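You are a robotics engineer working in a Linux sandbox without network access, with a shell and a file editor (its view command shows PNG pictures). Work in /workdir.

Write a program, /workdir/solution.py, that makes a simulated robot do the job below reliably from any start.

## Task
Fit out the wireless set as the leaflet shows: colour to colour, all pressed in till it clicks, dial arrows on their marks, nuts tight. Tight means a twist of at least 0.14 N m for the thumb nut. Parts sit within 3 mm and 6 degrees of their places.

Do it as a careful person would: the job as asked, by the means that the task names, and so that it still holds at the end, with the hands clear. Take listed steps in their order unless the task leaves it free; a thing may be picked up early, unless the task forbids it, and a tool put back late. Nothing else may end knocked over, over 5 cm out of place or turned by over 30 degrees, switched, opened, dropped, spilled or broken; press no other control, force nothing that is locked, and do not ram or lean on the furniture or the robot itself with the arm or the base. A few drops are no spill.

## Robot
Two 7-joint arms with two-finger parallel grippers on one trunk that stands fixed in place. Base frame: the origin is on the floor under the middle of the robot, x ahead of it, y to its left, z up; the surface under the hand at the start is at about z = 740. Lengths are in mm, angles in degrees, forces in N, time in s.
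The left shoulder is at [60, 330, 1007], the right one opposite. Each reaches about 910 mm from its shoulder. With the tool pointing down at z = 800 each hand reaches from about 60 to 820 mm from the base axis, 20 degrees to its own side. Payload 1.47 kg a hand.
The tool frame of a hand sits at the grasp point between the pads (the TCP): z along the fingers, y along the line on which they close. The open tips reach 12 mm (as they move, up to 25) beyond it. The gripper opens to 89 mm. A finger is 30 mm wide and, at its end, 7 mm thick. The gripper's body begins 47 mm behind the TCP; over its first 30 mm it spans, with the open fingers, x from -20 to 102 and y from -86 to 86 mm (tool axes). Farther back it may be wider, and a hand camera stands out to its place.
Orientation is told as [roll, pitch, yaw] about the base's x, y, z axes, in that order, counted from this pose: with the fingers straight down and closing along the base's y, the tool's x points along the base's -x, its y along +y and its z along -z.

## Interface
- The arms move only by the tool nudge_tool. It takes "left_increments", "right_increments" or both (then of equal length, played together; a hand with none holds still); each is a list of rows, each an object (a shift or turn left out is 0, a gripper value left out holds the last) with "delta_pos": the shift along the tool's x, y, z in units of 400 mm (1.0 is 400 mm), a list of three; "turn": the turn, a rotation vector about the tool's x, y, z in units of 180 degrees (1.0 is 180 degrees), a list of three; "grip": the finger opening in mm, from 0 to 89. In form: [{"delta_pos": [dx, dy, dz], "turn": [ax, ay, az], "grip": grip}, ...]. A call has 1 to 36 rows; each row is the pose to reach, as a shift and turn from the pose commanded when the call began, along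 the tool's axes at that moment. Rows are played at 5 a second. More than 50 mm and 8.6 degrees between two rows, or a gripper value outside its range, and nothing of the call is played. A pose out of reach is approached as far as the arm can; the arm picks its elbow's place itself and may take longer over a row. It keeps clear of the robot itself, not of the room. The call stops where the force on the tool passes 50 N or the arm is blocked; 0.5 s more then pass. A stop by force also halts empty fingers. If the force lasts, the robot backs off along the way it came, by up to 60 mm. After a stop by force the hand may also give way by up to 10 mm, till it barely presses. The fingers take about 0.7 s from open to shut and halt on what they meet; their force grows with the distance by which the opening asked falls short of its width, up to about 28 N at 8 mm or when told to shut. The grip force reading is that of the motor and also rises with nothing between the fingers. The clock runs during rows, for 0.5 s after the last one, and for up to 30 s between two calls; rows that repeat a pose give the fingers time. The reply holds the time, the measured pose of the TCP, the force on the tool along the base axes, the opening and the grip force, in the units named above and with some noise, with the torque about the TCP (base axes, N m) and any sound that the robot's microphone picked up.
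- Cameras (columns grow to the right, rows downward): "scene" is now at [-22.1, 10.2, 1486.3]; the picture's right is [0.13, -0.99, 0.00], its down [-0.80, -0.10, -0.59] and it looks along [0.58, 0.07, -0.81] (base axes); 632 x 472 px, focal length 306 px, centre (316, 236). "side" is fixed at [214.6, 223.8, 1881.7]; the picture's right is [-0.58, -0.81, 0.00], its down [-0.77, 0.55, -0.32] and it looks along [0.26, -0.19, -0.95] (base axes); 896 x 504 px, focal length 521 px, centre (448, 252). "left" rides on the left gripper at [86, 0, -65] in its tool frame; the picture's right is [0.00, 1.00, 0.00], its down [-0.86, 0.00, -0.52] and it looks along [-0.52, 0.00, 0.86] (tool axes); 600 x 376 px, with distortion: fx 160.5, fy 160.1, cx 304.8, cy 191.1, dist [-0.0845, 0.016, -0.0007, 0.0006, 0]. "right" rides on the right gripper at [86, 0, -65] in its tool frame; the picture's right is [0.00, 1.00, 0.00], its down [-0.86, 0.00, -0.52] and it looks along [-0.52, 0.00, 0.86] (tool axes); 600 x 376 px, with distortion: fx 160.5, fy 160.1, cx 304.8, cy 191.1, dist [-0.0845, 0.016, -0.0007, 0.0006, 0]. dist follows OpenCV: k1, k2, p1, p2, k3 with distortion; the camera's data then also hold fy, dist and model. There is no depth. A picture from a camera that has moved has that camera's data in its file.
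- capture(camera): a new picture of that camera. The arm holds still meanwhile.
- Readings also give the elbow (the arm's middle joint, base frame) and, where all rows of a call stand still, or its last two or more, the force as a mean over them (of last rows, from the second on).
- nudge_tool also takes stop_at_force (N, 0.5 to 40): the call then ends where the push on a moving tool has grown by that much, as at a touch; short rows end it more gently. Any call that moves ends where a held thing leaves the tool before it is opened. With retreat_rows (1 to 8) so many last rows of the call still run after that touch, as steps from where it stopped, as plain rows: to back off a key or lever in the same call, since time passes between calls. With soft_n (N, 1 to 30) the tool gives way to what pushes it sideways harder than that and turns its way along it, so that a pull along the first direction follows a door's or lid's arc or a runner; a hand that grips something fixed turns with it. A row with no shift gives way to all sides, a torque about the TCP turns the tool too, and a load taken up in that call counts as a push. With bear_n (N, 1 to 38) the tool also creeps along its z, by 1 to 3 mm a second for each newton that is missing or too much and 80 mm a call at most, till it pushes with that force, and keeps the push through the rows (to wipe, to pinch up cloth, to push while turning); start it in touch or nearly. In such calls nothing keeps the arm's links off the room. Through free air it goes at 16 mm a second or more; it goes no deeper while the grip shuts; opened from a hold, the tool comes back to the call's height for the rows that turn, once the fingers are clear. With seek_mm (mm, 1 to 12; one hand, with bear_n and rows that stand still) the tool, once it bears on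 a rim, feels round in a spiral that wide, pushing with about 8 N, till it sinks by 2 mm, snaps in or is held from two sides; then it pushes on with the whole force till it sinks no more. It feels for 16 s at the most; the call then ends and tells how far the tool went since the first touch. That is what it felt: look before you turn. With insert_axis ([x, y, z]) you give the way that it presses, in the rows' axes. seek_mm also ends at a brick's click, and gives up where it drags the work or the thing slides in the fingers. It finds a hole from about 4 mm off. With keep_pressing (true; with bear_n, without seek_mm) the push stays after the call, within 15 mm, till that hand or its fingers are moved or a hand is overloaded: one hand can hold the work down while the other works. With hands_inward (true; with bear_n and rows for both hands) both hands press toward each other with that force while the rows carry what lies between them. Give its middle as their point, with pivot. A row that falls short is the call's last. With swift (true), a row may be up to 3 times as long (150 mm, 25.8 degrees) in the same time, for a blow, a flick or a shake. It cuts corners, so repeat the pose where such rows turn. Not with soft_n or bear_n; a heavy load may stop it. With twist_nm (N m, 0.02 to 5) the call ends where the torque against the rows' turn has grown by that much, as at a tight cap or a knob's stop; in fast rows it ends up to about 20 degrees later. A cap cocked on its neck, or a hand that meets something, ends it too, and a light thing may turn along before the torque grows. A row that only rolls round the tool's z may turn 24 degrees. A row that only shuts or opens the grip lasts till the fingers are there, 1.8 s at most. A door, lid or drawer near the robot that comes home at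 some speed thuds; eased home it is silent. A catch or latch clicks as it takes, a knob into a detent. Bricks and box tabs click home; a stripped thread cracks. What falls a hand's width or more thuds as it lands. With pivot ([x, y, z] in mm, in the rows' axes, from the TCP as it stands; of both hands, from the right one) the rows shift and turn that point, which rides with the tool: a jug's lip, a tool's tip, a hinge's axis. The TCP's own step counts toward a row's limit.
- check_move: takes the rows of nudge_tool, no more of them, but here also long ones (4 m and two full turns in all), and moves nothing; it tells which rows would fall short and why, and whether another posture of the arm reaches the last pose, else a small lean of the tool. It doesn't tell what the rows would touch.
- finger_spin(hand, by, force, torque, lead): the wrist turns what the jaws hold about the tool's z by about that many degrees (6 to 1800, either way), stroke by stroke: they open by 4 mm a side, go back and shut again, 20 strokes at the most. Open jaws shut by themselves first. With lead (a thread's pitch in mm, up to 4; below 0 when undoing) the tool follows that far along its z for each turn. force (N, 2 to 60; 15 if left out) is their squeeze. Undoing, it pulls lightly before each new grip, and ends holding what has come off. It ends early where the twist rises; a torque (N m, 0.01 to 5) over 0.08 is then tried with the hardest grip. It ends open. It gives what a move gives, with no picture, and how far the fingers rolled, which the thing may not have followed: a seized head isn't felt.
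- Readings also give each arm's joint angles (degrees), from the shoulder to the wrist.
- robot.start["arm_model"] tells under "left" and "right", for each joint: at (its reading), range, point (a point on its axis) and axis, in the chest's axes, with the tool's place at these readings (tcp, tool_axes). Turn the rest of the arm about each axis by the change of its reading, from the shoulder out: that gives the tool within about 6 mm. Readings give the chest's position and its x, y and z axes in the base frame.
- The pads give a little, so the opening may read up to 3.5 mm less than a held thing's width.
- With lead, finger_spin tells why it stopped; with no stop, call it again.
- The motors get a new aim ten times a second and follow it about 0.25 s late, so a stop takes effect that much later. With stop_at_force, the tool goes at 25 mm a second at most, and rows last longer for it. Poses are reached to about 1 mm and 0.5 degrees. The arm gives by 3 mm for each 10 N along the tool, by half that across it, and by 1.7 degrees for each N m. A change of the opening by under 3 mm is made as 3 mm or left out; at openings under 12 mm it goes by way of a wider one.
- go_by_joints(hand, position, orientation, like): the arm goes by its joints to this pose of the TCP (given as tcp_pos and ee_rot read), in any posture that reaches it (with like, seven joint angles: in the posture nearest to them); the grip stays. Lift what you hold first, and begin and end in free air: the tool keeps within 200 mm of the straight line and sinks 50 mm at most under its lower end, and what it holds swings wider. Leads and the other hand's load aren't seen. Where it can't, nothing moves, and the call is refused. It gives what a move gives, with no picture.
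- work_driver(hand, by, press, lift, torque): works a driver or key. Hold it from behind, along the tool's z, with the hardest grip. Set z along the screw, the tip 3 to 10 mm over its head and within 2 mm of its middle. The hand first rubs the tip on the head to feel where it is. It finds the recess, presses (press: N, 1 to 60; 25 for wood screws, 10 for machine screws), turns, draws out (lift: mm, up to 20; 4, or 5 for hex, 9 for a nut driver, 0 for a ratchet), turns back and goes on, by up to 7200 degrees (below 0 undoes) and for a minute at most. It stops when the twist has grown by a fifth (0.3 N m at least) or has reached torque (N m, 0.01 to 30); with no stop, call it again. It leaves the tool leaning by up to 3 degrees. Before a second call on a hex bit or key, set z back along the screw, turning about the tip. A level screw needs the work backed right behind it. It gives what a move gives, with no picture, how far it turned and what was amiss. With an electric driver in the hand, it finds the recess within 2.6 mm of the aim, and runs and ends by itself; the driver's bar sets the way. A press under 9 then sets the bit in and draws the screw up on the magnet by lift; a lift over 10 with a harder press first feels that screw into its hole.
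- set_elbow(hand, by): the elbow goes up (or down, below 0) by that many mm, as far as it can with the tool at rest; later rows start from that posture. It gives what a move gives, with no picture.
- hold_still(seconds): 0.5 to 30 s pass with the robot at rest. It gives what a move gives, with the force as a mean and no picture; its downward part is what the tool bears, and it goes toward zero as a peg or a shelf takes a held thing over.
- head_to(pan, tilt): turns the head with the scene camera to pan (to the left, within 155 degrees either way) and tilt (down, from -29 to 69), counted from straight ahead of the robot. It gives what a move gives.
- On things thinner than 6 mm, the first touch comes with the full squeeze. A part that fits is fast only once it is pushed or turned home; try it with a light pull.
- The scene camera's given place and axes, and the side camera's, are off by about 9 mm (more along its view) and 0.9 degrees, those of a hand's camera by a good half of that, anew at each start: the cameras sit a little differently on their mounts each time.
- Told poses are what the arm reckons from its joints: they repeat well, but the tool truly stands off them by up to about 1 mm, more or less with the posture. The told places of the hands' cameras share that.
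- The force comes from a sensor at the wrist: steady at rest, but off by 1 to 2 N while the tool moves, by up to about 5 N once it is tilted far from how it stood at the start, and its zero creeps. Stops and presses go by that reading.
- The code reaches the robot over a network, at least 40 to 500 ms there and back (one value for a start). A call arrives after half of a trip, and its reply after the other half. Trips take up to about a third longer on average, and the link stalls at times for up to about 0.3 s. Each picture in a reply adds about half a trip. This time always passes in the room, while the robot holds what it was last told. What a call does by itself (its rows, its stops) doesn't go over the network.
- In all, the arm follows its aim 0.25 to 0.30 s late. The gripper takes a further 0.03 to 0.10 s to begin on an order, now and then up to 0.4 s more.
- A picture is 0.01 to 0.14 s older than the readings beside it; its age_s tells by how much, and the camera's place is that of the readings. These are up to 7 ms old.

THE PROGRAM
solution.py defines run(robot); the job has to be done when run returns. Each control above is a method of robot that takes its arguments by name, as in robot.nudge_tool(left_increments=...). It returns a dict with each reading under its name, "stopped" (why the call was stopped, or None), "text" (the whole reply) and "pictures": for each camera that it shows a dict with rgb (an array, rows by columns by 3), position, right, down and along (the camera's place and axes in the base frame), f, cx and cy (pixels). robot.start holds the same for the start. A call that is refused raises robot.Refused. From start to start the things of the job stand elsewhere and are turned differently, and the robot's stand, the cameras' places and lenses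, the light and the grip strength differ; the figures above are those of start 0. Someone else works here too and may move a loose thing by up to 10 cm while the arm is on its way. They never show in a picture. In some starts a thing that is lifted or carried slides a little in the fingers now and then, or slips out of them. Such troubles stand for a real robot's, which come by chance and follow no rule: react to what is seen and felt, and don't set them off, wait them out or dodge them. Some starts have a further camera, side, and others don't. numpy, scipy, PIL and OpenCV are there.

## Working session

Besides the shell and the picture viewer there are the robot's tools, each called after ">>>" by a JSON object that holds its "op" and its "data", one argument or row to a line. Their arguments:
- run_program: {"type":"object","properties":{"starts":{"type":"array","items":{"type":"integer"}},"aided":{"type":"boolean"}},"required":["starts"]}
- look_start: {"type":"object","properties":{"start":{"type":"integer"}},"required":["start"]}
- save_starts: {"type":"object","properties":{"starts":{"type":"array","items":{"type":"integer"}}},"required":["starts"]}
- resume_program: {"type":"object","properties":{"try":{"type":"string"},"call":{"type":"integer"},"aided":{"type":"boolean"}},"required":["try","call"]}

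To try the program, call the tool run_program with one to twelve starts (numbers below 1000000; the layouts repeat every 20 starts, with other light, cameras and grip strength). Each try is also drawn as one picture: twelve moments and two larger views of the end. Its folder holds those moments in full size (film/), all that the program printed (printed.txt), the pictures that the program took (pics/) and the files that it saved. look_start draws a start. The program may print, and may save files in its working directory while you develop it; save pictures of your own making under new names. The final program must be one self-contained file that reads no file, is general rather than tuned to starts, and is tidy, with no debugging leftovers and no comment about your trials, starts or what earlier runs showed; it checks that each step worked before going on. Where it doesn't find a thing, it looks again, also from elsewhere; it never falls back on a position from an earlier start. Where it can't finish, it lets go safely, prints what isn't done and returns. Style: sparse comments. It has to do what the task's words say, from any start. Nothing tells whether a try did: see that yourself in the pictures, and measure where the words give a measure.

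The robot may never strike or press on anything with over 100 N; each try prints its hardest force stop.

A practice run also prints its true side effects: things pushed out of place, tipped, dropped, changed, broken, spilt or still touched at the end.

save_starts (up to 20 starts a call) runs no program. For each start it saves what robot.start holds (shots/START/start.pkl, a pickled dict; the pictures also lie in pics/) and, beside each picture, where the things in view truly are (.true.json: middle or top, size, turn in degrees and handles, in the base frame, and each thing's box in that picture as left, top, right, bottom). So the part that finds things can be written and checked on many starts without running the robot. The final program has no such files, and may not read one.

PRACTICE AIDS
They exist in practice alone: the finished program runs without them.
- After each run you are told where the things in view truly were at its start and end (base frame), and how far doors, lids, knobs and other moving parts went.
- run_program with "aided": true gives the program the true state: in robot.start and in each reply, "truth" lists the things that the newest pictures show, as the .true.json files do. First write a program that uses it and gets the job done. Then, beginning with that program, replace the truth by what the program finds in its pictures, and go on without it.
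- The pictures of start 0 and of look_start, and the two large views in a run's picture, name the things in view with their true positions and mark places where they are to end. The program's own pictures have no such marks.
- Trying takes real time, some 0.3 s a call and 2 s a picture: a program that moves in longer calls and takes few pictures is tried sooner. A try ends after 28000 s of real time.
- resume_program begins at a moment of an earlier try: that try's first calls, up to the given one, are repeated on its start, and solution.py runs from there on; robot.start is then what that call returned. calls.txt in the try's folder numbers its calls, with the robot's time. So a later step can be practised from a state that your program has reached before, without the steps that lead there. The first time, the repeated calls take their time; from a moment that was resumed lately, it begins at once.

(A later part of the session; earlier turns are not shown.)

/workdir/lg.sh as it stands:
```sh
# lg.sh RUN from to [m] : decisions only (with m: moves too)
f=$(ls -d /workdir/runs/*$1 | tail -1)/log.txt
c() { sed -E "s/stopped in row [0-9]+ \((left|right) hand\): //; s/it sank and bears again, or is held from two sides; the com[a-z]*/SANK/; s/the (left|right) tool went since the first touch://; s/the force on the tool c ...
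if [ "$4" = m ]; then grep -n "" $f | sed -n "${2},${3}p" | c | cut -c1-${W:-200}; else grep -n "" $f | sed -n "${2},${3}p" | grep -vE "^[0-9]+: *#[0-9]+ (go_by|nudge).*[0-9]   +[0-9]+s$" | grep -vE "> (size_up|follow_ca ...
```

```bash
cd /workdir && cat src/n_job.py
```

```text
# ---------------------------------------------------------------- handling

def widest(tool, width, world, most=20):
    """The opening, up to so much over this width, that leaves the most room on both sides of each finger."""
    openings = np.minimum(width + np.arange(4, most + 1, 1.0), 89)
    fingers = np.array([finger_spheres(opening) for opening in openings])
    tops = world.frames[:, 2, 3] + dot(np.abs(world.frames[:, 2, :3]), world.halves)
    gaps = clearance(tool, fingers, world[tops > carry(tool, fingers[0, :8, :3])[:, 2].min()])
    return openings[np.minimum(gaps, (openings - width) / 2).argmax()]


def slips(arm):
    """Holds into which the load may have slid or turned between the pads."""
    skin = carry(arm.hold, arm.load.kind.shape.skin[:, :3])
    off_pads = np.abs(skin - (0, 0, tip_reach(arm.width) - 18)) - (15, 0, 18)
    pivot = pose(pos=skin[np.argsort(np.maximum(off_pads[:, ::2], 0).sum(axis=1) - off_pads[:, 1])[:8]].mean(axis=0))
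    slides = pose(pos=np.array([(0, 0, 0), (4, 0, 0), (-4, 0, 0), (0, 0, 4), (0, 0, -4), (0, 0, 9)]))
    holds = np.r_[slides, pivot @ pose(spin(Y, np.outer((-1, 1), (12, 25, 45, 70)).ravel())) @ inverse(pivot)] @ arm.hold
    if arm.load.kind.sort == "valve":
        return np.r_[holds, pivot @ pose(spin(X, (-10, -5, 5, 10))) @ inverse(pivot) @ arm.hold]
    return np.r_[holds, arm.hold @ pose(spin(X, (-40, -20, 20, 40)))] if arm.load.kind.sort == "coil" else holds


def fit_hold(arm, views):
    """The held part's pose as the views show it, its match, and the match of the pose in which it is taken to be."""
    kind, cover, starts = arm.load.kind, gripper_solids(arm.width).grown(0.5).moved(arm.tool), arm.tool @ slips(arm)
    frames = np.r_[refine(kind.shape, starts[:1], views, (2, 1.5, 1), cover, stiff(0.4, 0.5)),
                   refine(kind.shape, starts, views, (4, 3, 2, 1.5, 1), cover, stiff((2, 0.5, 2), (0.5, 4, 0.5), arm.tool[:3, :3]))]
    scores = match(kind, frames, views, cover)
    return frames[scores.argmax()], scores.max(), scores[0]


def squared(kind, hold, width):
    """The hold that shutting fingers make of one that is askew."""
    axis, pads = hold[:3, 2 if kind.round else 0], pose(pos=[0, hold[1, 3], tip_reach(width) - 8])
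    hold = pads @ pose(align(axis, unit(axis * (1, 0, 1)))) @ inverse(pads) @ hold
    return shifted(hold, -hold[1, 3] * Y)


class Handler(Lookout):
    """Picks parts up, passes them from hand to hand and lays them down."""

    def near_hand(self, arm, part):
        """What the fingers have to keep clear of, the part aside."""
        other = arm.other
        return self.planner.world(part).near(part.frame[:3, 3], 350) + (gripper_solids(other.width).moved(other.tool) if other.load else Solids())

    def close_on(self, part, grip, views=()):
        """Bring the open fingers about the part and shut them; the views are the other hand's, if that holds it."""
        arm, kind = grip.arm, part.kind
        tool, world = part.frame @ grip.frame, self.near_hand(arm, part)
        opening = widest(tool, grip.width, world)
        away = way_out(arm, tool, opening, world + part.solids)
        self.go(arm, shifted(tool, away), tool)
        view, cover = arm.capture(), world.grown(-0.7).near(tool[:3, 3], 200)
        if view.shows(carry(part.frame, kind.shape.hull), cover).mean() > 0.4 and not part.socketed:
            frame = refine(kind.shape, part.frame[None], [view, *views], (3, 2, 1.5), cover, stiff(1.0, 1.0) if views else stiff((1.5, 1.5, 0.3), 0.5))
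            if not views and part.troubles < 3 and match(kind, frame, [view], cover)[0] < 0.45 * min(part.score, kind.sure):
                raise Trouble(f"the {kind.name} has moved")
            shift = frame[0, :3, 3] - part.frame[:3, 3]
            tool = shifted(tool, shift * min(1, 3 / np.linalg.norm(shift + 1e-6)))
        arm.move(shifted(tool, away), shifted(tool, away / 2), grip=opening, step=12)
        arm.nudge(tool, stop_at_force=7, step=4)
        blocked = np.linalg.norm(arm.tool[:3, 3] - tool[:3, 3]) > 3
        if not blocked:
            arm.grip(0)
        if blocked or not (6 if grip.askew else grip.width - 4.5) < arm.width < grip.width + (7.5 if kind.sort == "valve" else 3):
            arm.grip(opening)
            arm.move(shifted(tool, away))
            raise Trouble(f"the {kind.name} was not caught")
        arm.load, arm.grasp, part.left_in, part.socketed = part, grip, None, False
        arm.hold = squared(kind, inverse(grip.frame), arm.width) if grip.askew else inverse(grip.frame)

    def check_load(self, arm):
        if arm.load and (arm.width < 4 or "left the tool" in (arm.stopped or "")):
            part, arm.load = arm.load, None
            if not arm.other.load:
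                part.fall()
            raise Trouble(f"the {part.kind.name} slipped out")
        if arm.load and not arm.grasp.askew and arm.width < arm.grasp.width - 7:
            arm.grasp.askew = True
            raise Trouble(f"the {arm.load.kind.name} has shifted in the fingers")

    def pick_up(self, part, grip):
        arm = grip.arm
        part.missed.append(part.frame @ grip.frame)
        self.use(arm)
        self.close_on(part, grip)
        part.missed = []
        start = arm.aim
        arm.move(shifted(start, 12 * Z), step=4)
        arm.move(shifted(start, 55 * Z), step=20)
        self.check_load(arm)

    def middle(self):
        return np.array([self.room.near + 130, np.clip(self.room.case[1, 3], 0, 60), 990])

    def show_hold(self, arm):
        """Hold the load out for the other hand's camera, and correct the hold where the pictures plainly call for it."""
        part, kind = arm.load, arm.load.kind
        tools = pose(spin(Z, np.arange(0, 360, 30)) @ arm.tool[:3, :3], self.middle())
        self.go(arm, tools[np.argmin(arm.reach(tools, self.world(arm), arm.q)[0] + 3 * tools[:, 1, 1] ** 2)])
        self.check_load(arm)
        views = self.look(part.frame[:3, 3], kind.size, 2, wanted=[0.3 * Z - arm.side * Y], downs=(5, 25, 45), distances=(110, 145, 190, 240, 290))
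        self.park(arm.other)
        frame, best, kept = fit_hold(arm, views + [arm.capture()])
        if best > max(0.35 * kind.sure, 2 * kept) or (views and best > max(0.7 * kind.sure, 1.15 * kept)):
            arm.hold, part.frame = inverse(arm.tool) @ frame, frame
        if views and best > 0.9 * kind.sure and arm.grasp.askew:
            arm.grasp.askew, arm.grasp.width = False, arm.width + 1

    def study_hold(self, arm):
        """Check how the part sits in the fingers; gives the case's frame as this hand sees it."""
        self.check_load(arm)
        part, kind, views = arm.load, arm.load.kind, [arm.capture()]
        case = self.follow_case(views) if CASE.moved(self.room.case).distance(part.frame[:3, 3]) < 100 else self.room.case
        if np.linalg.norm(carry(case @ inverse(self.room.case), part.frame[None, :3, 3]) - part.frame[:3, 3]) > 6:
            self.move_case(case)
            raise Trouble("the set has moved")
        frame, best, kept = fit_hold(arm, views)
        slid, tilted = np.linalg.norm(untwist(inverse(part.frame) @ frame).reshape(2, 3), axis=1)
        if best < 0.4 * kind.sure or (best > 1.2 * kept and (slid > 4.5 or tilted > 10)):
            with suppress(Trouble):
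                self.show_hold(arm)
            if not arm.load:
                raise Trouble(f"the {kind.name} slipped out")
        elif kind.name == "dial":
            frame, plainness = best_spin(kind, part.frame, views, self.cover(part), 25)
            arm.hold = inverse(arm.tool) @ frame if plainness > 0.33 else arm.hold
        return case

    def let_go(self, arm):
        part, arm.load = arm.load, None
        world = self.near_hand(arm, part)
        opening = widest(arm.tool, arm.grasp.width, world, 14)
        arm.grip(opening)
        start, away = arm.tool, way_out(arm, arm.tool, opening, world + part.solids, 50)
        arm.nudge(shifted(arm.aim, away / 5), step=5)
        arm.move(shifted(start, away))

    def hand_over(self, giver, grip):
        part, taker, world = giver.load, grip.arm, self.planner.world()
        frames = pose(Rotation.random(1500, 0).as_matrix(), self.middle() + self.planner.dice.uniform(-55, 55, (1500, 3)))
        tools = [frames @ inverse(giver.hold), frames @ grip.frame]
        facing = sum(arm.side * tool[:, 1, 2] + np.maximum(tool[:, 2, 2], 0) for arm, tool in zip((giver, taker), tools))
        facing[np.minimum(*(clearance(tool, BODY, world + TRUNK) for tool in tools)) < 45] = np.inf
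        best = np.argsort(facing)[:250]
        first, second = (arm.reach(tool[best], world, arm.q, cling=0.5)[0] for arm, tool in zip((giver, taker), tools))
        cost = first + second + frames[best, 2, 3] / 100 + facing[best]
        if np.isinf(cost.min()):
            raise Trouble("the hands can't meet")
        self.go(giver, tools[0][best[cost.argmin()]])
        self.study_hold(giver)
        self.close_on(part, grip, [giver.capture()])
        self.let_go(giver)
        self.check_load(taker)
        self.park(giver)

    def over(self, arms, tools, width, height, world):
        """Bring one of the arms to so high above the handiest of these tool poses; gives the arm and that pose's index."""
        path = shifted(tools[:, None], np.outer(np.linspace(0, height, 4), Z))
        gaps = np.minimum(clearance(path, finger_spheres(width), world), clearance(path, BODY, world) / 2).min(axis=1)
        risk = np.where(gaps > -1, np.maximum(5 - gaps, 0) ** 2 / 3 + (angle_between(tools[:, :3, 2], -Z) / 60) ** 2, np.inf)
        costs = risk + [sum(arm.reach(path[:, k], world, arm.q)[0] for k in (0, -1)) / 2 for arm in arms]
        for flat in np.argsort(costs, axis=None)[:min(4, np.isfinite(costs).sum())]:
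            arm, pick = arms[flat // len(tools)], flat % len(tools)
            self.check_load(arm)
            with suppress(Trouble):
                self.use(arm)
                self.go(arm, path[pick, -1], tools[pick])
                return arm, pick
        raise Trouble("there is no room for the hand")

    def hover(self, arm, targets, height):
        """Carry the part to so high above the handiest of these poses and check on it; gives that pose as this hand sees it."""
        case = None
        for _ in range(2):
            tools = targets @ inverse(arm.hold)
            pick = self.over([arm], tools, arm.width + 4, height + 15, self.planner.world())[1]
            arm.move(shifted(tools[pick], height * Z))
            case = self.study_hold(arm) if case is None else case
            if np.abs(untwist(inverse(shifted(targets[pick], height * Z)) @ arm.tool @ arm.hold)).max() < 8:
                break
        return case @ inverse(self.room.case) @ targets[pick]

    def lay_down(self, arm, targets):
        part, height = arm.load, 40 if arm.grasp.askew else 18
        target = self.hover(arm, targets, height)
        tool = target @ inverse(arm.hold)
        arm.move(shifted(tool, height * Z))
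        arm.nudge(shifted(tool, 6 * Z), stop_at_force=4, step=4)
        if not arm.stopped:
            arm.touch(12, 3)
        self.check_load(arm)
        self.let_go(arm)
        part.frame = target
        if arm.grasp.askew:
            part.fall()

    def get_rid_of(self, arm):
        """Lay the load down in the open: as it rests if that can be done, else in any way."""
        part, world = arm.load, self.planner.world()
        rests = [tilt for tilt in part.kind.rests if tilt != 46]
        for tilts, count in ((rests, 2), (rests, 8), ((60, 120), 4), ((30, 150), 4), ((0, 180), 8)):
            places = [rest @ part.kind.grasps.copies for tilt in tilts
                      for rest in self.planner.resting_places(part, tilt, part.frame[:3, 3], world, count)]
            arm.grasp.askew |= tilts is not rests
            with suppress(Trouble):
                if places:
                    self.lay_down(arm, np.concatenate(places))
            if not arm.load:
                return
        for _ in range(3):
            arm.nudge(shifted(arm.aim, -100 * Z), stop_at_force=4, step=4)
            if arm.stopped:
                break
        self.let_go(arm)
        part.fall()

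    def empty_hands(self):
        for arm in self.arms:
            with suppress(Trouble):
                self.check_load(arm)
            with suppress(Trouble):
                if arm.load and arm.other.load:
                    self.let_go(arm)
                if arm.load:
                    arm.nudge(shifted(arm.aim, 25 * Z), step=6)
                    self.check_load(arm)
                    self.show_hold(arm)
            with suppress(Trouble):
                if arm.load:
                    self.get_rid_of(arm)


# ---------------------------------------------------------------- the job

class Fitter(Handler):
    """Brings the parts into their seats and makes them fast."""

    def feel_in(self, arm, seat, home, trial):
        """Feel round for the seat with the held part; gives whether it entered."""
        tool = home @ inverse(arm.hold)
        arm.move(shifted(tool, (seat.entry + 3) * Z), step=6)
        arm.bear(12 if seat.snaps else 10, 3 + min(trial, 2))
        self.check_load(arm)
        off = (arm.tool - tool)[:3, 3]
        return -6 < off[2] < seat.snug and np.linalg.norm(off[:2]) < 3.8 + 0.6 * trial

    def key_in(self, arm, seat, home):
        """Lower the held valve at several places till its base enters, then press at several turns till its key does; gives whether the base did."""
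        def height():
            self.check_load(arm)
            return arm.load.frame[2, 3] - home[2, 3]

        def lift(above, turn):
            tool = shifted(home @ pose(spin(Z, turn), place) @ inverse(arm.hold), above * Z)
            arm.move(shifted(arm.tool, (above - height()) * Z), tool, step=5)

        clicks, rim = arm.clicks, np.inf
        for place in np.r_[[0 * Z], circle(6) * 2.4, circle(12) * 4.6]:
            lift(seat.entry + 6, 0)
            arm.touch(seat.entry + 11, 5)
            touched = height()
            if touched < 1.5:
                return False
            if touched < rim - 2.5:
                arm.push(15, 6)
                if height() < max(touched - 2.5, 8):
                    break
                rim = touched
        else:
            return False
        highest = -np.inf
        for tries, turn in enumerate((0, 6, -6, 12, -12, 18, -18, 0)):
            if arm.clicks > clicks or height() < highest - 2.3:
                break
            if tries:
                place = (inverse(home) @ arm.load.frame)[:3, 3] * (1, 1, 0)
                lift(height() + 6, turn)
            arm.push(22, 16)
            highest = max(highest, height())
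        return True

    def insert(self, arm, seat, targets):
        """Bring the held part into its seat and push; gives whether it clicked."""
        kind, clicks = seat.kind, arm.clicks
        slides = (0, 1.6, -1.6, 0, 0) if kind.name == "cartridge" else (0, 0, 0)
        for trial, slide in enumerate(slides):
            if trial and not slide:
                self.show_hold(arm)
            if not slide:
                target = self.hover(arm, targets, seat.entry + 12)
            home = target @ pose(pos=slide * Z)
            arm.move(shifted(home @ inverse(arm.hold), (seat.entry + 12) * Z), step=6)
            entered = self.key_in(arm, seat, home) if kind.sort == "valve" else self.feel_in(arm, seat, home, trial)
            if entered and seat.snaps and arm.clicks == clicks:
                sunk = arm.push(29 if kind.sort == "valve" else 42)
                self.check_load(arm)
                entered = kind.sort == "valve" or (kind.sort == "cartridge" and sunk > 7) or trial + 1 == len(slides)
            if entered or arm.clicks > clicks:
                return arm.clicks > clicks
            arm.move(shifted(arm.tool, (seat.entry + 12 + home[2, 3] - arm.load.frame[2, 3]) * Z), step=6)
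        raise Trouble(f"the {kind.name} did not go in")

    def stand_over(self, place, width, part, leans=(0,)):
        """Bring the handier hand, pointing down at this opening, above the place; gives the arm and its pose with the tips there."""
        rots = (spin(Z, np.arange(0, 360, 15))[:, None] @ spin(Y, np.array(leans)) @ TOOL_DOWN).reshape(-1, 3, 3)
        tools = pose(rots, place - tip_reach(width) * rots[:, :, 2])
        arm, pick = self.over(self.arms, tools, width, 50, self.planner.ground(part) + self.room.walls())
        arm.move(arm.aim, shifted(tools[pick], 30 * Z), grip=width, step=5)
        return arm, tools[pick]

    def press_home(self, part):
        """Press on the part's top with shut fingers; gives whether it clicked."""
        top = np.r_[part.frame[:2, 3], carry(part.frame, part.kind.shape.hull)[:, 2].max()]
        try:
            arm, tool = self.stand_over(top, 0, part)
        except Trouble:
            arm, tool = self.stand_over(top, 0, part, (-24, -12, 12, 24))
        clicks = arm.clicks
        arm.move(shifted(tool, 8 * Z))
        arm.touch(18)
        if arm.stopped and arm.clicks == clicks:
            arm.push(44)
        arm.move(shifted(tool, 40 * Z))
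        return arm.clicks > clicks

    def tighten(self, part, seat):
        """Spin the nut down its stud; gives whether it was there and came tight."""
        arm, tool = self.stand_over((self.room.case @ seat.frame)[:3, 3] + Z, 32, part)
        arm.nudge(tool, stop_at_force=8, step=5)
        tight = there = np.linalg.norm((arm.tool - tool)[:3, 3]) < 3
        if there:
            arm.grip(0)
            tight = there = 18 < arm.width < 25
            arm.grip(32)
        for _ in range(4 * there):
            arm.call("finger_spin", hand=arm.hand, by=1800, torque=0.2, lead=0.8)
            tight, arm.aim = "torque" in (arm.stopped or ""), arm.tool
            if arm.stopped:
                break
        arm.move(shifted(arm.aim, 45 * Z))
        return tight

    def height_in(self, part, seat):
        """How far close pictures show the part above its place in the seat; None if it is not in the seat."""
        kind, home, views = part.kind, self.room.case @ seat.frame, []
        if part.socketed:
            return part.frame[2, 3] - home[2, 3]
        if kind.round and abs(home[2, 2]) > 0.99:
            home = home @ pose(spin(Z, angle_about(Z, home[:3, 0], part.frame[:3, 0])))
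        cover, starts = self.planner.ground(part).grown(-0.7).near(home[:3, 3], 200), shifted(home, np.outer(np.arange(0, seat.snug + 3, 2), Z))
        for enough in (0.4, 0.3) if kind.name == "link" else (0.75, 0.65):
            sides = [unseen_side(views, home[:3, 3])] if views else []
            new = self.look(home[:3, 3], kind.size, 2, without=[part], wanted=sides, downs=(35, 52))
            views += [corrected(view, self.follow_case([view]), self.room.case) for view in new]
            frames = refine(kind.shape, starts, views, (3, 2, 1.5), cover, stiff((0.5, 0.5, 2), 1.5))
            scores = match(kind, frames, views, cover)
            off = (frames[scores.argmax()] - home)[:3, 3]
            if scores.max() > enough * kind.sure and np.linalg.norm(off[:2]) < 2.5 and off[2] < seat.snug + 3:
                part.frame, part.score = frames[scores.argmax()], scores.max()
                return off[2]
        return None

    def make_fast(self, part, seat):
        """Press or screw a part that stands in its seat home; gives whether it is home."""
        if part.kind.name == "nut":
            return any(self.tighten(part, seat) and (self.height_in(part, seat) or 0) < 2.5 for _ in range(2))
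        for tries in range(3):
            height = self.height_in(part, seat)
            if height is None or part.kind.name == "link":
                return height is not None
            if tries == 2:
                return height < 1.5 and part.score > part.kind.sure
            if self.press_home(part):
                return True

    def set_arrow(self, part, seat):
        """Turn a seated dial till its arrow is on the mark; gives whether it is."""
        home = self.room.case @ seat.frame
        for tries in range(3):
            views = self.look(home[:3, 3], 25, 2, without=[part], downs=(52, 70))
            part.frame, plainness = best_spin(part.kind, home, views, self.cover(part))
            error = angle_about(Z, part.frame[:3, 0], home[:3, 0])
            if abs(error) < 2.5 + tries or tries == 2 or plainness < 0.3:
                return abs(error) < 5.5 and plainness >= 0.3
            arm, tool = self.stand_over(home[:3, 3] - 3 * Z, 46, part)
            arm.nudge(tool, stop_at_force=8, step=5)
            arm.grip(0)
            arm.nudge(arm.aim @ pose(spin(Z, -error)), twist_nm=0.6, step=2)
            arm.grip(46)
            arm.move(shifted(arm.tool, 45 * Z))

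    def bring(self, part, move):
        arm, seat = move.grips[-1].arm, move.seat
        self.pick_up(part, move.grips[0])
        if len(move.grips) > 1:
            self.hand_over(move.grips[0].arm, move.grips[1])
            if part.kind.sort == "coil":
                self.show_hold(arm)
        if not seat:
            return self.lay_down(arm, move.target @ (part.kind.grasps.copies if abs(move.target[2, 2]) > 0.99 else pose()[None]))
        clicked = self.insert(arm, seat, move.target[None] if part.kind.keyed else move.target @ part.kind.grasps.copies)
        part.left_in, part.seat = seat, seat if clicked else None
        if part.kind.sort == "valve" and not clicked:
            part.socketed, part.frame = True, shifted(self.room.case @ seat.frame, 4 * Z)
        self.let_go(arm)
        self.finish(part, seat)

    def finish(self, part, seat):
        if not (part.seat or self.make_fast(part, seat)):
            raise Trouble(f"the {part.kind.name} is not fast")
        part.seat, part.frame = seat, self.room.case @ seat.frame

    def recover(self, seat):
        """Put down whatever is held, and look for whatever fell; it may have stayed in the seat."""
        self.empty_hands()
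        for part in self.parts:
            if part.fell_at is not None:
                place, part.fell_at, part.frame = part.fell_at, None, self.room.case @ seat.frame
                if part.kind is seat.kind and np.linalg.norm(place - part.frame[:3, 3]) < 60 and self.height_in(part, seat) is not None:
                    part.left_in, part.socketed = seat, part.kind.sort == "valve"
                    return self.finish(part, seat)
                part.frame = None
                self.seek_near(part, place)

    def advance(self, part, seat):
        """One more move toward filling the seat."""
        views = self.inspect(part)
        move = self.planner.route(part, seat, not part.kind.keyed or self.find_key(part, views))
        for neighbour in self.planner.in_the_way(part) if move.cost > 14 else ():
            if np.isfinite(self.planner.put_aside(neighbour, part.frame[:3, 3]).cost):
                self.inspect(neighbour)
                part, move = neighbour, self.planner.put_aside(neighbour, part.frame[:3, 3])
                break
        taking = self.planner.takings(part).min() if np.isfinite(move.cost) else np.inf
        cost, grip = self.planner.snatch(part) if taking > 7 else (np.inf, None)
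        if cost + 5 < taking:
            self.pick_up(part, grip)
            return self.recover(seat)
        if np.isinf(move.cost):
            raise Trouble(f"the {part.kind.name} can't be taken")
        self.bring(part, move)

    def fill(self, seat):
        """Fill the seat, trying again after each trouble."""
        for _ in range(15):
            part = next((part for part in self.parts if part.left_in is seat and part.frame is not None), None) or self.locate(seat.kind)
            if part is None:
                return
            try:
                if not part.seat:
                    self.advance(part, seat)
                if part.seat:
                    seat.done = part.kind.name != "dial" or self.set_arrow(part, seat)
                    return
            except Trouble:
                part.troubles += 1
                with suppress(Trouble):
                    self.recover(seat)
                    self.track_case()
                if part.troubles % 3 == 0 and self.sweeps < MOST_SWEEPS:
                    if part.frame is not None and not part.left_in and part.score < 1.2 * part.kind.sure:
                        self.ghosts.append(Part(part.kind, part.frame))
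                        part.frame = None
                    self.review()

    def fit_out(self, seats):
        self.survey()
        for seat in seats * 2:
            if not seat.done:
                self.fill(seat)
        for arm in self.arms:
            self.park(arm)


def run(robot):
    seats = leaflet()
    try:
        Fitter(robot).fit_out(seats)
    except Trouble as trouble:
        print("Gave up:", trouble)
    for seat in seats:
        if not seat.done:
            print("Not done:", seat.kind.name)
```

```bash
cd /workdir && cat dev/t101.py; cat dev/wrap.py; cat lm.sh; cat dev/base.py
```

```text
import sys; A=sys.argv[1:]; sys.argv=sys.argv[:1]
exec(open('/workdir/dev/t93.py').read())
r=Run('018_start804'); e=[e for e in r.named('hand_over') if e['n0']==632][0]; j=job_at(r,e); arm=hold_in(j,e['args'][0])
j.room.case=pose(spin(Z,-90),[595,130,0]); print(r.d['room']['case'][:3,3])
print('q632',arm.q)
like=np.array([-24,31,31,142,-68,-71,-10.]); stop=np.array([-19,38,-1,115,-119,-64,27.])
T=arm.kin.forward(like)[0]; print('target',T[:3,3],to_angles(T[:3,:3])); print('stop',arm.kin.forward(stop)[0][:3,3])
t633=pose(from_angles([0,46,90]),[433.8,320.7,876.4]); w=j.world(arm)
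c,(q,)=arm.reach(t633[None],w,arm.q,4.0,3.0); print('q633~',q)
for a in (q,):
    Q=np.linspace(a,like,9); p,g=arm.room_at(Q,w)
    for x,y,z in zip(Q,p,g): print(x.round(),y.round(),z.round())
_,Q,_=arm.kin.postures(T[None],3.)
for x in Q[np.argsort(np.abs(Q-like).max(1))[:60:4]]: print('  ik',x.round())


# ================================================================ DEV WRAPPER
import os, pickle, time, traceback, functools
np.set_printoptions(precision=1, suppress=True, linewidth=200)
LOG = open('log.txt', 'w'); EVENTS = []; DEPTH = [0]; STATE = {'n': 0, 't': 0, 'truth': [], 'job': None}
def log(*a): print(' ' * DEPTH[0] + ' '.join(map(str, a)), file=LOG, flush=True)
def claim(n=40):
    for k in range(n):
        try: os.close(os.open(f'/tmp/claim_{k}', os.O_CREAT | os.O_EXCL)); return k
        except FileExistsError: pass
    return 0
class Proxy:
    def __init__(s, r): s.r = r; s.start = r.start; s.Refused = r.Refused
    def __getattr__(s, name):
        def f(**kw):
            t = time.time(); STATE['n'] += 1
            if STATE['t'] > 4800: raise RuntimeError('too long')
            try: r = getattr(s.r, name)(**kw)
            except s.r.Refused as e:
                log('REFUSED', name, str(e)[:90], *([np.round(kw['like']), 'from', np.round(STATE['q' + kw['hand']])] if 'like' in kw else [])); raise
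            if r.get('truth'): STATE['truth'] = r['truth']
            if name == 'capture': return r
            STATE['t'] = r['time']; STATE.update({'q' + h: r[h + '_joint angles'] for h in HANDS})
            if 'like' in kw and np.abs(np.subtract(kw['like'], STATE['q' + kw['hand']])).max() > 8: log('STRAYED', np.round(kw['like']), np.round(STATE['q' + kw['hand']]))
            h = kw.get('hand') or ('left' if 'left_increments' in kw else 'right')
            extra = [l[:110] for l in r['text'].split('\n') if l and not l.startswith(('left_', 'right_', 'time', 'chest', 'head pan', 'stopped', 'truth')) and 'joints allow' not in l and 'camera moved' not in l]
            opts = {k: v for k, v in kw.items() if k in ('stop_at_force', 'bear_n', 'seek_mm', 'twist_nm', 'by')}
            log(f"#{STATE['n']} {name[:5]} {h[0]} t={r['time']:.0f}", np.array(r[h + '_tcp_pos']), np.round(r[h + '_ee_rot']), 'F', np.array(r[h + '_contact_force']), 'g', r[h + '_grip_width'],
                opts or '', (r['stopped'] or '').replace('stopped in row','row').replace('; the commanded pose is now the measured one','').replace(' hand)',')')[:70], extra or '', '%.0fs' % (time.time() - t))
            return r
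        return f
def fr(f):
    if f is None: return 'None'
    return f"{f[:3, 3]} z{(f[:3, 2] * 100).round().astype(int)} x{np.degrees(np.arctan2(f[1, 0], f[0, 0])):.0f}"
def truth_of(part):
    if part.frame is None: return ''
    c = [t for t in STATE['truth'] if 'centre' in t and part.kind.name in t['name']]
    if not c: return ''
    t = min(c, key=lambda t: np.linalg.norm(t['centre'] - part.frame[:3, 3]))
    return f"| T-off {np.array(t['centre']) - part.frame[:3, 3]} " + ' '.join(f'{k}={t[k]}' for k in t if k in ('turn', 'tilt', 'turn_deg', 'tilt_deg', 'yaw'))
def brief(x):
    if isinstance(x, Part): return f'<{x.kind.name} {fr(x.frame)} s={x.score:.2f} {truth_of(x)}>'
    if isinstance(x, Arm): return x.hand + (' ' + brief(x.load) if x.load else '')
    if isinstance(x, Seat): return f'seat {x.kind.name}'
    if isinstance(x, Grip): return f'grip {x.arm.hand} w{x.width:.0f} {fr(x.frame)}'
    if isinstance(x, Move): return f'move {x.cost:.1f} {[brief(g) for g in x.grips]} -> {fr(x.target)} {"SEAT" if x.seat else "REST"}'
    if isinstance(x, View): return f'v{x.n}'
    if isinstance(x, Kind): return x.name
    if isinstance(x, np.ndarray): return fr(x) if x.shape == (4, 4) else str(x) if x.size < 5 else f'arr{x.shape}'
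    if isinstance(x, (list, tuple)): return '[' + ' '.join(map(brief, x[:5])) + ']'
    if isinstance(x, float): return f'{x:.2f}'
    if isinstance(x, Solids): return ''
    return str(x)[:60]
def plain(x):
    if isinstance(x, Part): return ('part', x.kind.name, x.frame, x.score, x.seat is not None)
    if isinstance(x, Arm): return ('arm', x.hand, x.tool, x.width, x.hold, plain(x.load), x.q)
    if isinstance(x, View): return ('view', x.n)
    if isinstance(x, Seat): return ('seat', x.kind.name, x.frame)
    if isinstance(x, Kind): return ('kind', x.name)
    if isinstance(x, Grip): return ('grip', x.arm.hand, x.frame, x.width)
    if isinstance(x, Move): return ('move', x.cost, plain(x.grips), x.target, x.seat is not None)
    if isinstance(x, (list, tuple)): return [plain(y) for y in x]
    if isinstance(x, Solids): return None
    return x
def dump():
    j = STATE['job']
    if j and j.room:
        r = j.room; sol = lambda s: (s.frames, s.halves, s.rounded)
        pickle.dump(dict(events=EVENTS, views=VIEWS, cams={a.hand: (a.camera.mount, a.camera.steel) for a in j.arms},
                         room=dict(holders=sol(r.holders), case=r.case, trays=r.trays, extras=sol(r.extras), back=sol(r.back), stands=sol(r.stands), near=r.near, far=r.far, left=r.left, right=r.right),
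                         start={k: v for k, v in j.arms[0].robot.start.items() if k != 'pictures'}), open('events.pkl', 'wb'))
def traced(owner, name, after=True):
    f = getattr(owner, name) if owner else globals()[name]
    @functools.wraps(f)
    def g(*a, **k):
        args = a[1:] if owner else a
        if owner in (Fitter, Lookout, Handler): STATE['job'] = a[0]
        before = [brief(x) for x in args]; log('>', name, *before); DEPTH[0] += 1; c = time.process_time()
        ev = dict(name=name, n0=STATE['n'], args=plain(args), parts=plain(STATE['job'].parts) if STATE['job'] else None); EVENTS.append(ev)
        try:
            r = f(*a, **k)
        except Trouble as e:
            DEPTH[0] -= 1; log('!', name, 'TROUBLE', e); ev.update(n1=STATE['n'], trouble=str(e)); dump(); raise
        DEPTH[0] -= 1; ev.update(n1=STATE['n'], after=plain(args), result=plain(r), truth=STATE['truth'])
        if after: log('<', name, '' if r is None else brief(r), *[brief(x) for x, b in zip(args, before) if brief(x) != b], 'cpu %.1f' % (time.process_time() - c))
        if name in ('advance', 'survey'): dump()
        return r
    setattr(owner, name, g) if owner else globals().__setitem__(name, g)
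VIEWS = {}
_capture = Arm.capture
def capture(self):
    v = _capture(self); v.n = STATE['n']; VIEWS[v.n] = (self.hand, v.tool, self.width)
    off = np.linalg.norm(v.told[:3, 3] - (v.tool @ CAMERA)[:3, 3])
    return v
Arm.capture = capture
_init = Trouble.__init__
def _trouble(self, *a): _init(self, *a); log('~', str(a[0])[:100]) if 'refused' not in a[0] else None
Trouble.__init__ = _trouble
for _n in TRACE_LOOK.split(): traced(Lookout, _n)
for _n in TRACE_FIT.split(): traced(Fitter, _n)
for _n in TRACE_HAND.split(): traced(Handler, _n)
traced(None, 'fit_hold')
for _n in ('route', 'put_aside', 'in_the_way', 'snatch'): traced(Planner, _n)
traced(None, 'best_spin'); traced(Arm, 'push')
_leaflet, _run = leaflet, run
def run(robot):
    k = claim(); log('BEGIN', k, time.strftime('%X'), os.getcwd())
    try:
        if SUBSETS:
            seats = leaflet(); seats = [seats[i] for i in SUBSETS[k % len(SUBSETS)]]
            Fitter(Proxy(robot)).fit_out(seats)
            print([(s.kind.name, s.done) for s in seats])
        else: _run(Proxy(robot))
    except Exception:
        log(traceback.format_exc()); print(traceback.format_exc()[-500:])
    dump()
    import resource
    log('END', time.strftime('%X'), 'cpu %.0f' % time.process_time(), 'rss', resource.getrusage(resource.RUSAGE_SELF).ru_maxrss // 1024, 't', STATE['t'])
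W=230 bash /workdir/lg.sh $1 $2 $3 m | grep -v "go_by\|STRAYED\|REFUSED\|> \(size_up\|fit_hold\|best_spin\|route\|let_go\|study\|find\|sweep\|review\|close_on\|inspect\|recover\|height_in\|press_home\|in_the_way\|put_aside\)\|< \(let_go\|study_hold\|find\|sweep\|recover\|review\|close_on\)" | sed "${4:-s/| T-off[^>]*>/>/g}; s/stopped in row [0-9]* ([a-z]* hand)://; s/row [0-9]* ([a-z]*)://; s/it sank and bears again, or is held from two sides/SANK/; s/\[stops so far[^]]*\]//; s/nudge //" | cut -c1-${C:-175}
import pickle,glob,time,sys,json,os
for _f in sorted(glob.glob('/workdir/src/*.py')):
    exec(compile(open(_f).read(),_f,'exec'))
np.set_printoptions(precision=2,suppress=True,linewidth=170)
def new_mounts(): return {c:Camera() for c in ('left','right')}
def load(f,cams):
    p=pickle.load(open(f,'rb')); c=p['cam']; l=p['last']
    if c not in HANDS: return None
    v=View(cams[c],p,pose(from_angles(l[c+'_ee_rot']),l[c+'_tcp_pos']),l[c+'_grip_width']); v.file=f; v.raw=p; v.rgb=p['rgb']; v.hand=c; v.width=l[c+'_grip_width']
    return v
def ortho(v,F,x0,x1,y0,y1,z,s):
    xs,ys=np.meshgrid(np.arange(x0,x1,1/s),np.arange(y1,y0,-1/s))
    P=carry(F,np.stack([xs,ys,xs*0+z],-1).reshape(-1,3)).reshape(xs.shape+(3,))
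    return v.sample(v.project(P))
def save(f,rgb): cv2.imwrite(f,np.clip(rgb,0,255).astype(np.uint8)[...,::-1])
def tile(ims,cols):
    H=max(i.shape[0] for i in ims); W=max(i.shape[1] for i in ims)
    ims=[cv2.copyMakeBorder(np.ascontiguousarray(i),0,H-i.shape[0],0,W-i.shape[1],cv2.BORDER_CONSTANT) for i in ims]
    while len(ims)%cols: ims.append(ims[0]*0)
    return np.vstack([np.hstack(ims[r:r+cols]) for r in range(0,len(ims),cols)])

def dataset(n,kinds=('low',)):
    M,F=pickle.load(open(f'/workdir/ds/cal{n}.pkl','rb'))
    V=[load(f,M) for f in sorted(glob.glob(f'/workdir/ds/{n}/shot_*.pkl')) if any(k in f for k in kinds)]
    V=[v for v in V if v]
    T=pickle.load(open(f'/workdir/ds/truth{n}.pkl','rb'))
    return V,F,T

def draw(v,shape,frame,R=None,size=160,g=.7,label=''):
    c=frame[:3,3]; R=R or np.abs(shape.skin[:,:3]).max()*1.35+4; s=size/2/R
    d=unit(c-v.eye); r=unit(np.cross(d,Z)); u=np.cross(r,d)
    xs,ys=np.meshgrid((np.arange(size)-size/2)/s,(size/2-np.arange(size))/s)
    im=cv2.remap(v.rgb,v.project(c+xs[...,None]*r+ys[...,None]*u).astype(np.float32),None,cv2.INTER_CUBIC); im=(255*(im/255.)**g).astype(np.uint8)
    P=sightlines(shape,frame[None],v,Solids())[1]-v.eye; P=P/(P@d)[:,None]*np.linalg.norm(c-v.eye)
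    for x,y in zip(P@r,P@u): cv2.circle(im,(int((size/2+x*s)*16),int((size/2-y*s)*16)),10,(0,255,0),-1,cv2.LINE_AA,4)
    if label: cv2.putText(im,label,(2,11),0,.38,(255,0,255),1)
    return im
def kind_of(name):
    for k in SHAPES:
        if k in name: return k
def nearest_views(V,c,cover,n=6):
    W=[v for v in V if v.shows(c[None]+8*Z,cover)[0]]
    return sorted(W,key=lambda v:np.linalg.norm(v.eye-c))[:n]

class Run:
    def __init__(s,name):
        s.dir=sorted(glob.glob(f'/workdir/runs/*{name}'))[-1]; d=s.d=pickle.load(open(s.dir+'/events.pkl','rb')); s.events=d['events']
        s.cams={h:Camera(*d['cams'][h]) for h in HANDS}; r=d['room']; s.room=Room(r['case'],r['trays']); s.start=d['start']
        s.room.__dict__.update({k:(Solids(*v) if k in('extras','back','holders','stands') else v) for k,v in r.items()}); s.room.stands=s.room.stands if 'stands' in r else s.room.back
        s.ids=sorted(d['views']); s.files=sorted((f[:-4] for f in glob.glob(s.dir+'/pics/*.png') if '/000_' not in f),key=lambda f:int(f.split('/')[-1].split('_')[0]))
    def view(s,n):
        h,tool,w=s.d['views'][n]; f=s.files[s.ids.index(n)]; assert f.endswith(h); p=json.load(open(f+'.json')); p['rgb']=cv2.imread(f+'.png')[...,::-1].copy()
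        v=View(s.cams[h],p,tool,w); v.n=n; v.rgb=v.image; v.hand=h; v.width=w; return v
    def views(s,a,b): return [s.view(n) for n in s.ids if a<n<=b]
    def named(s,name): return [e for e in s.events if e['name']==name]
    def parts(s,e): return [Part(KINDS[k],f,sc,True if st else None) for _,k,f,sc,st in e['parts']]
def zoom(v,c,R,size=330,g=.7,label=''):
    s=size/2/R; d=unit(c-v.eye); r=unit(np.cross(d,Z)); u=np.cross(r,d)
    xs,ys=np.meshgrid((np.arange(size)-size/2)/s,(size/2-np.arange(size))/s)
    im=cv2.remap(v.rgb,v.project(c+xs[...,None]*r+ys[...,None]*u).astype(np.float32),None,cv2.INTER_CUBIC); im=(255*(im/255.)**g).astype(np.uint8)
    if label: cv2.putText(im,label,(2,11),0,.38,(255,0,255),1)
    return im
def arms_of(r):
    class R: start=r.start
    st=dict(r.start,clicks=0); return [Arm(R,h,st) for h in HANDS]
def put(arm,q,w):
    st=arm.state; t=arm.kin.forward(np.array(q,float))[0]; st[arm.hand+'_joint angles']=q; st[arm.hand+'_ee_rot']=to_angles(t[:3,:3]); st[arm.hand+'_tcp_pos']=t[:3,3]; st[arm.hand+'_grip_width']=w
def wire(v,solids,im=None,col=(0,255,0)):
    im=v.image.copy() if im is None else im
    for f,h,rd in zip(solids.frames,solids.halves,solids.rounded):
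        if rd: L=[np.c_[circle(40)[:,:2]*h[0],np.full(40,s*h[2])] for s in (-1,1)]
        else:
            c=np.array(list(itertools.product((-1,1),repeat=3)))*h; L=[np.linspace(c[i],c[j],150) for i in range(8) for j in range(i) if bin(i^j).count('1')==1]
        P=carry(f,np.concatenate(L)); P=P[unit(P-v.eye)@v.frame[:3,2]>.3]
        for x,y in v.project(P):
            if 0<=x<600 and 0<=y<376: im[int(y),int(x)]=col
    return im
```

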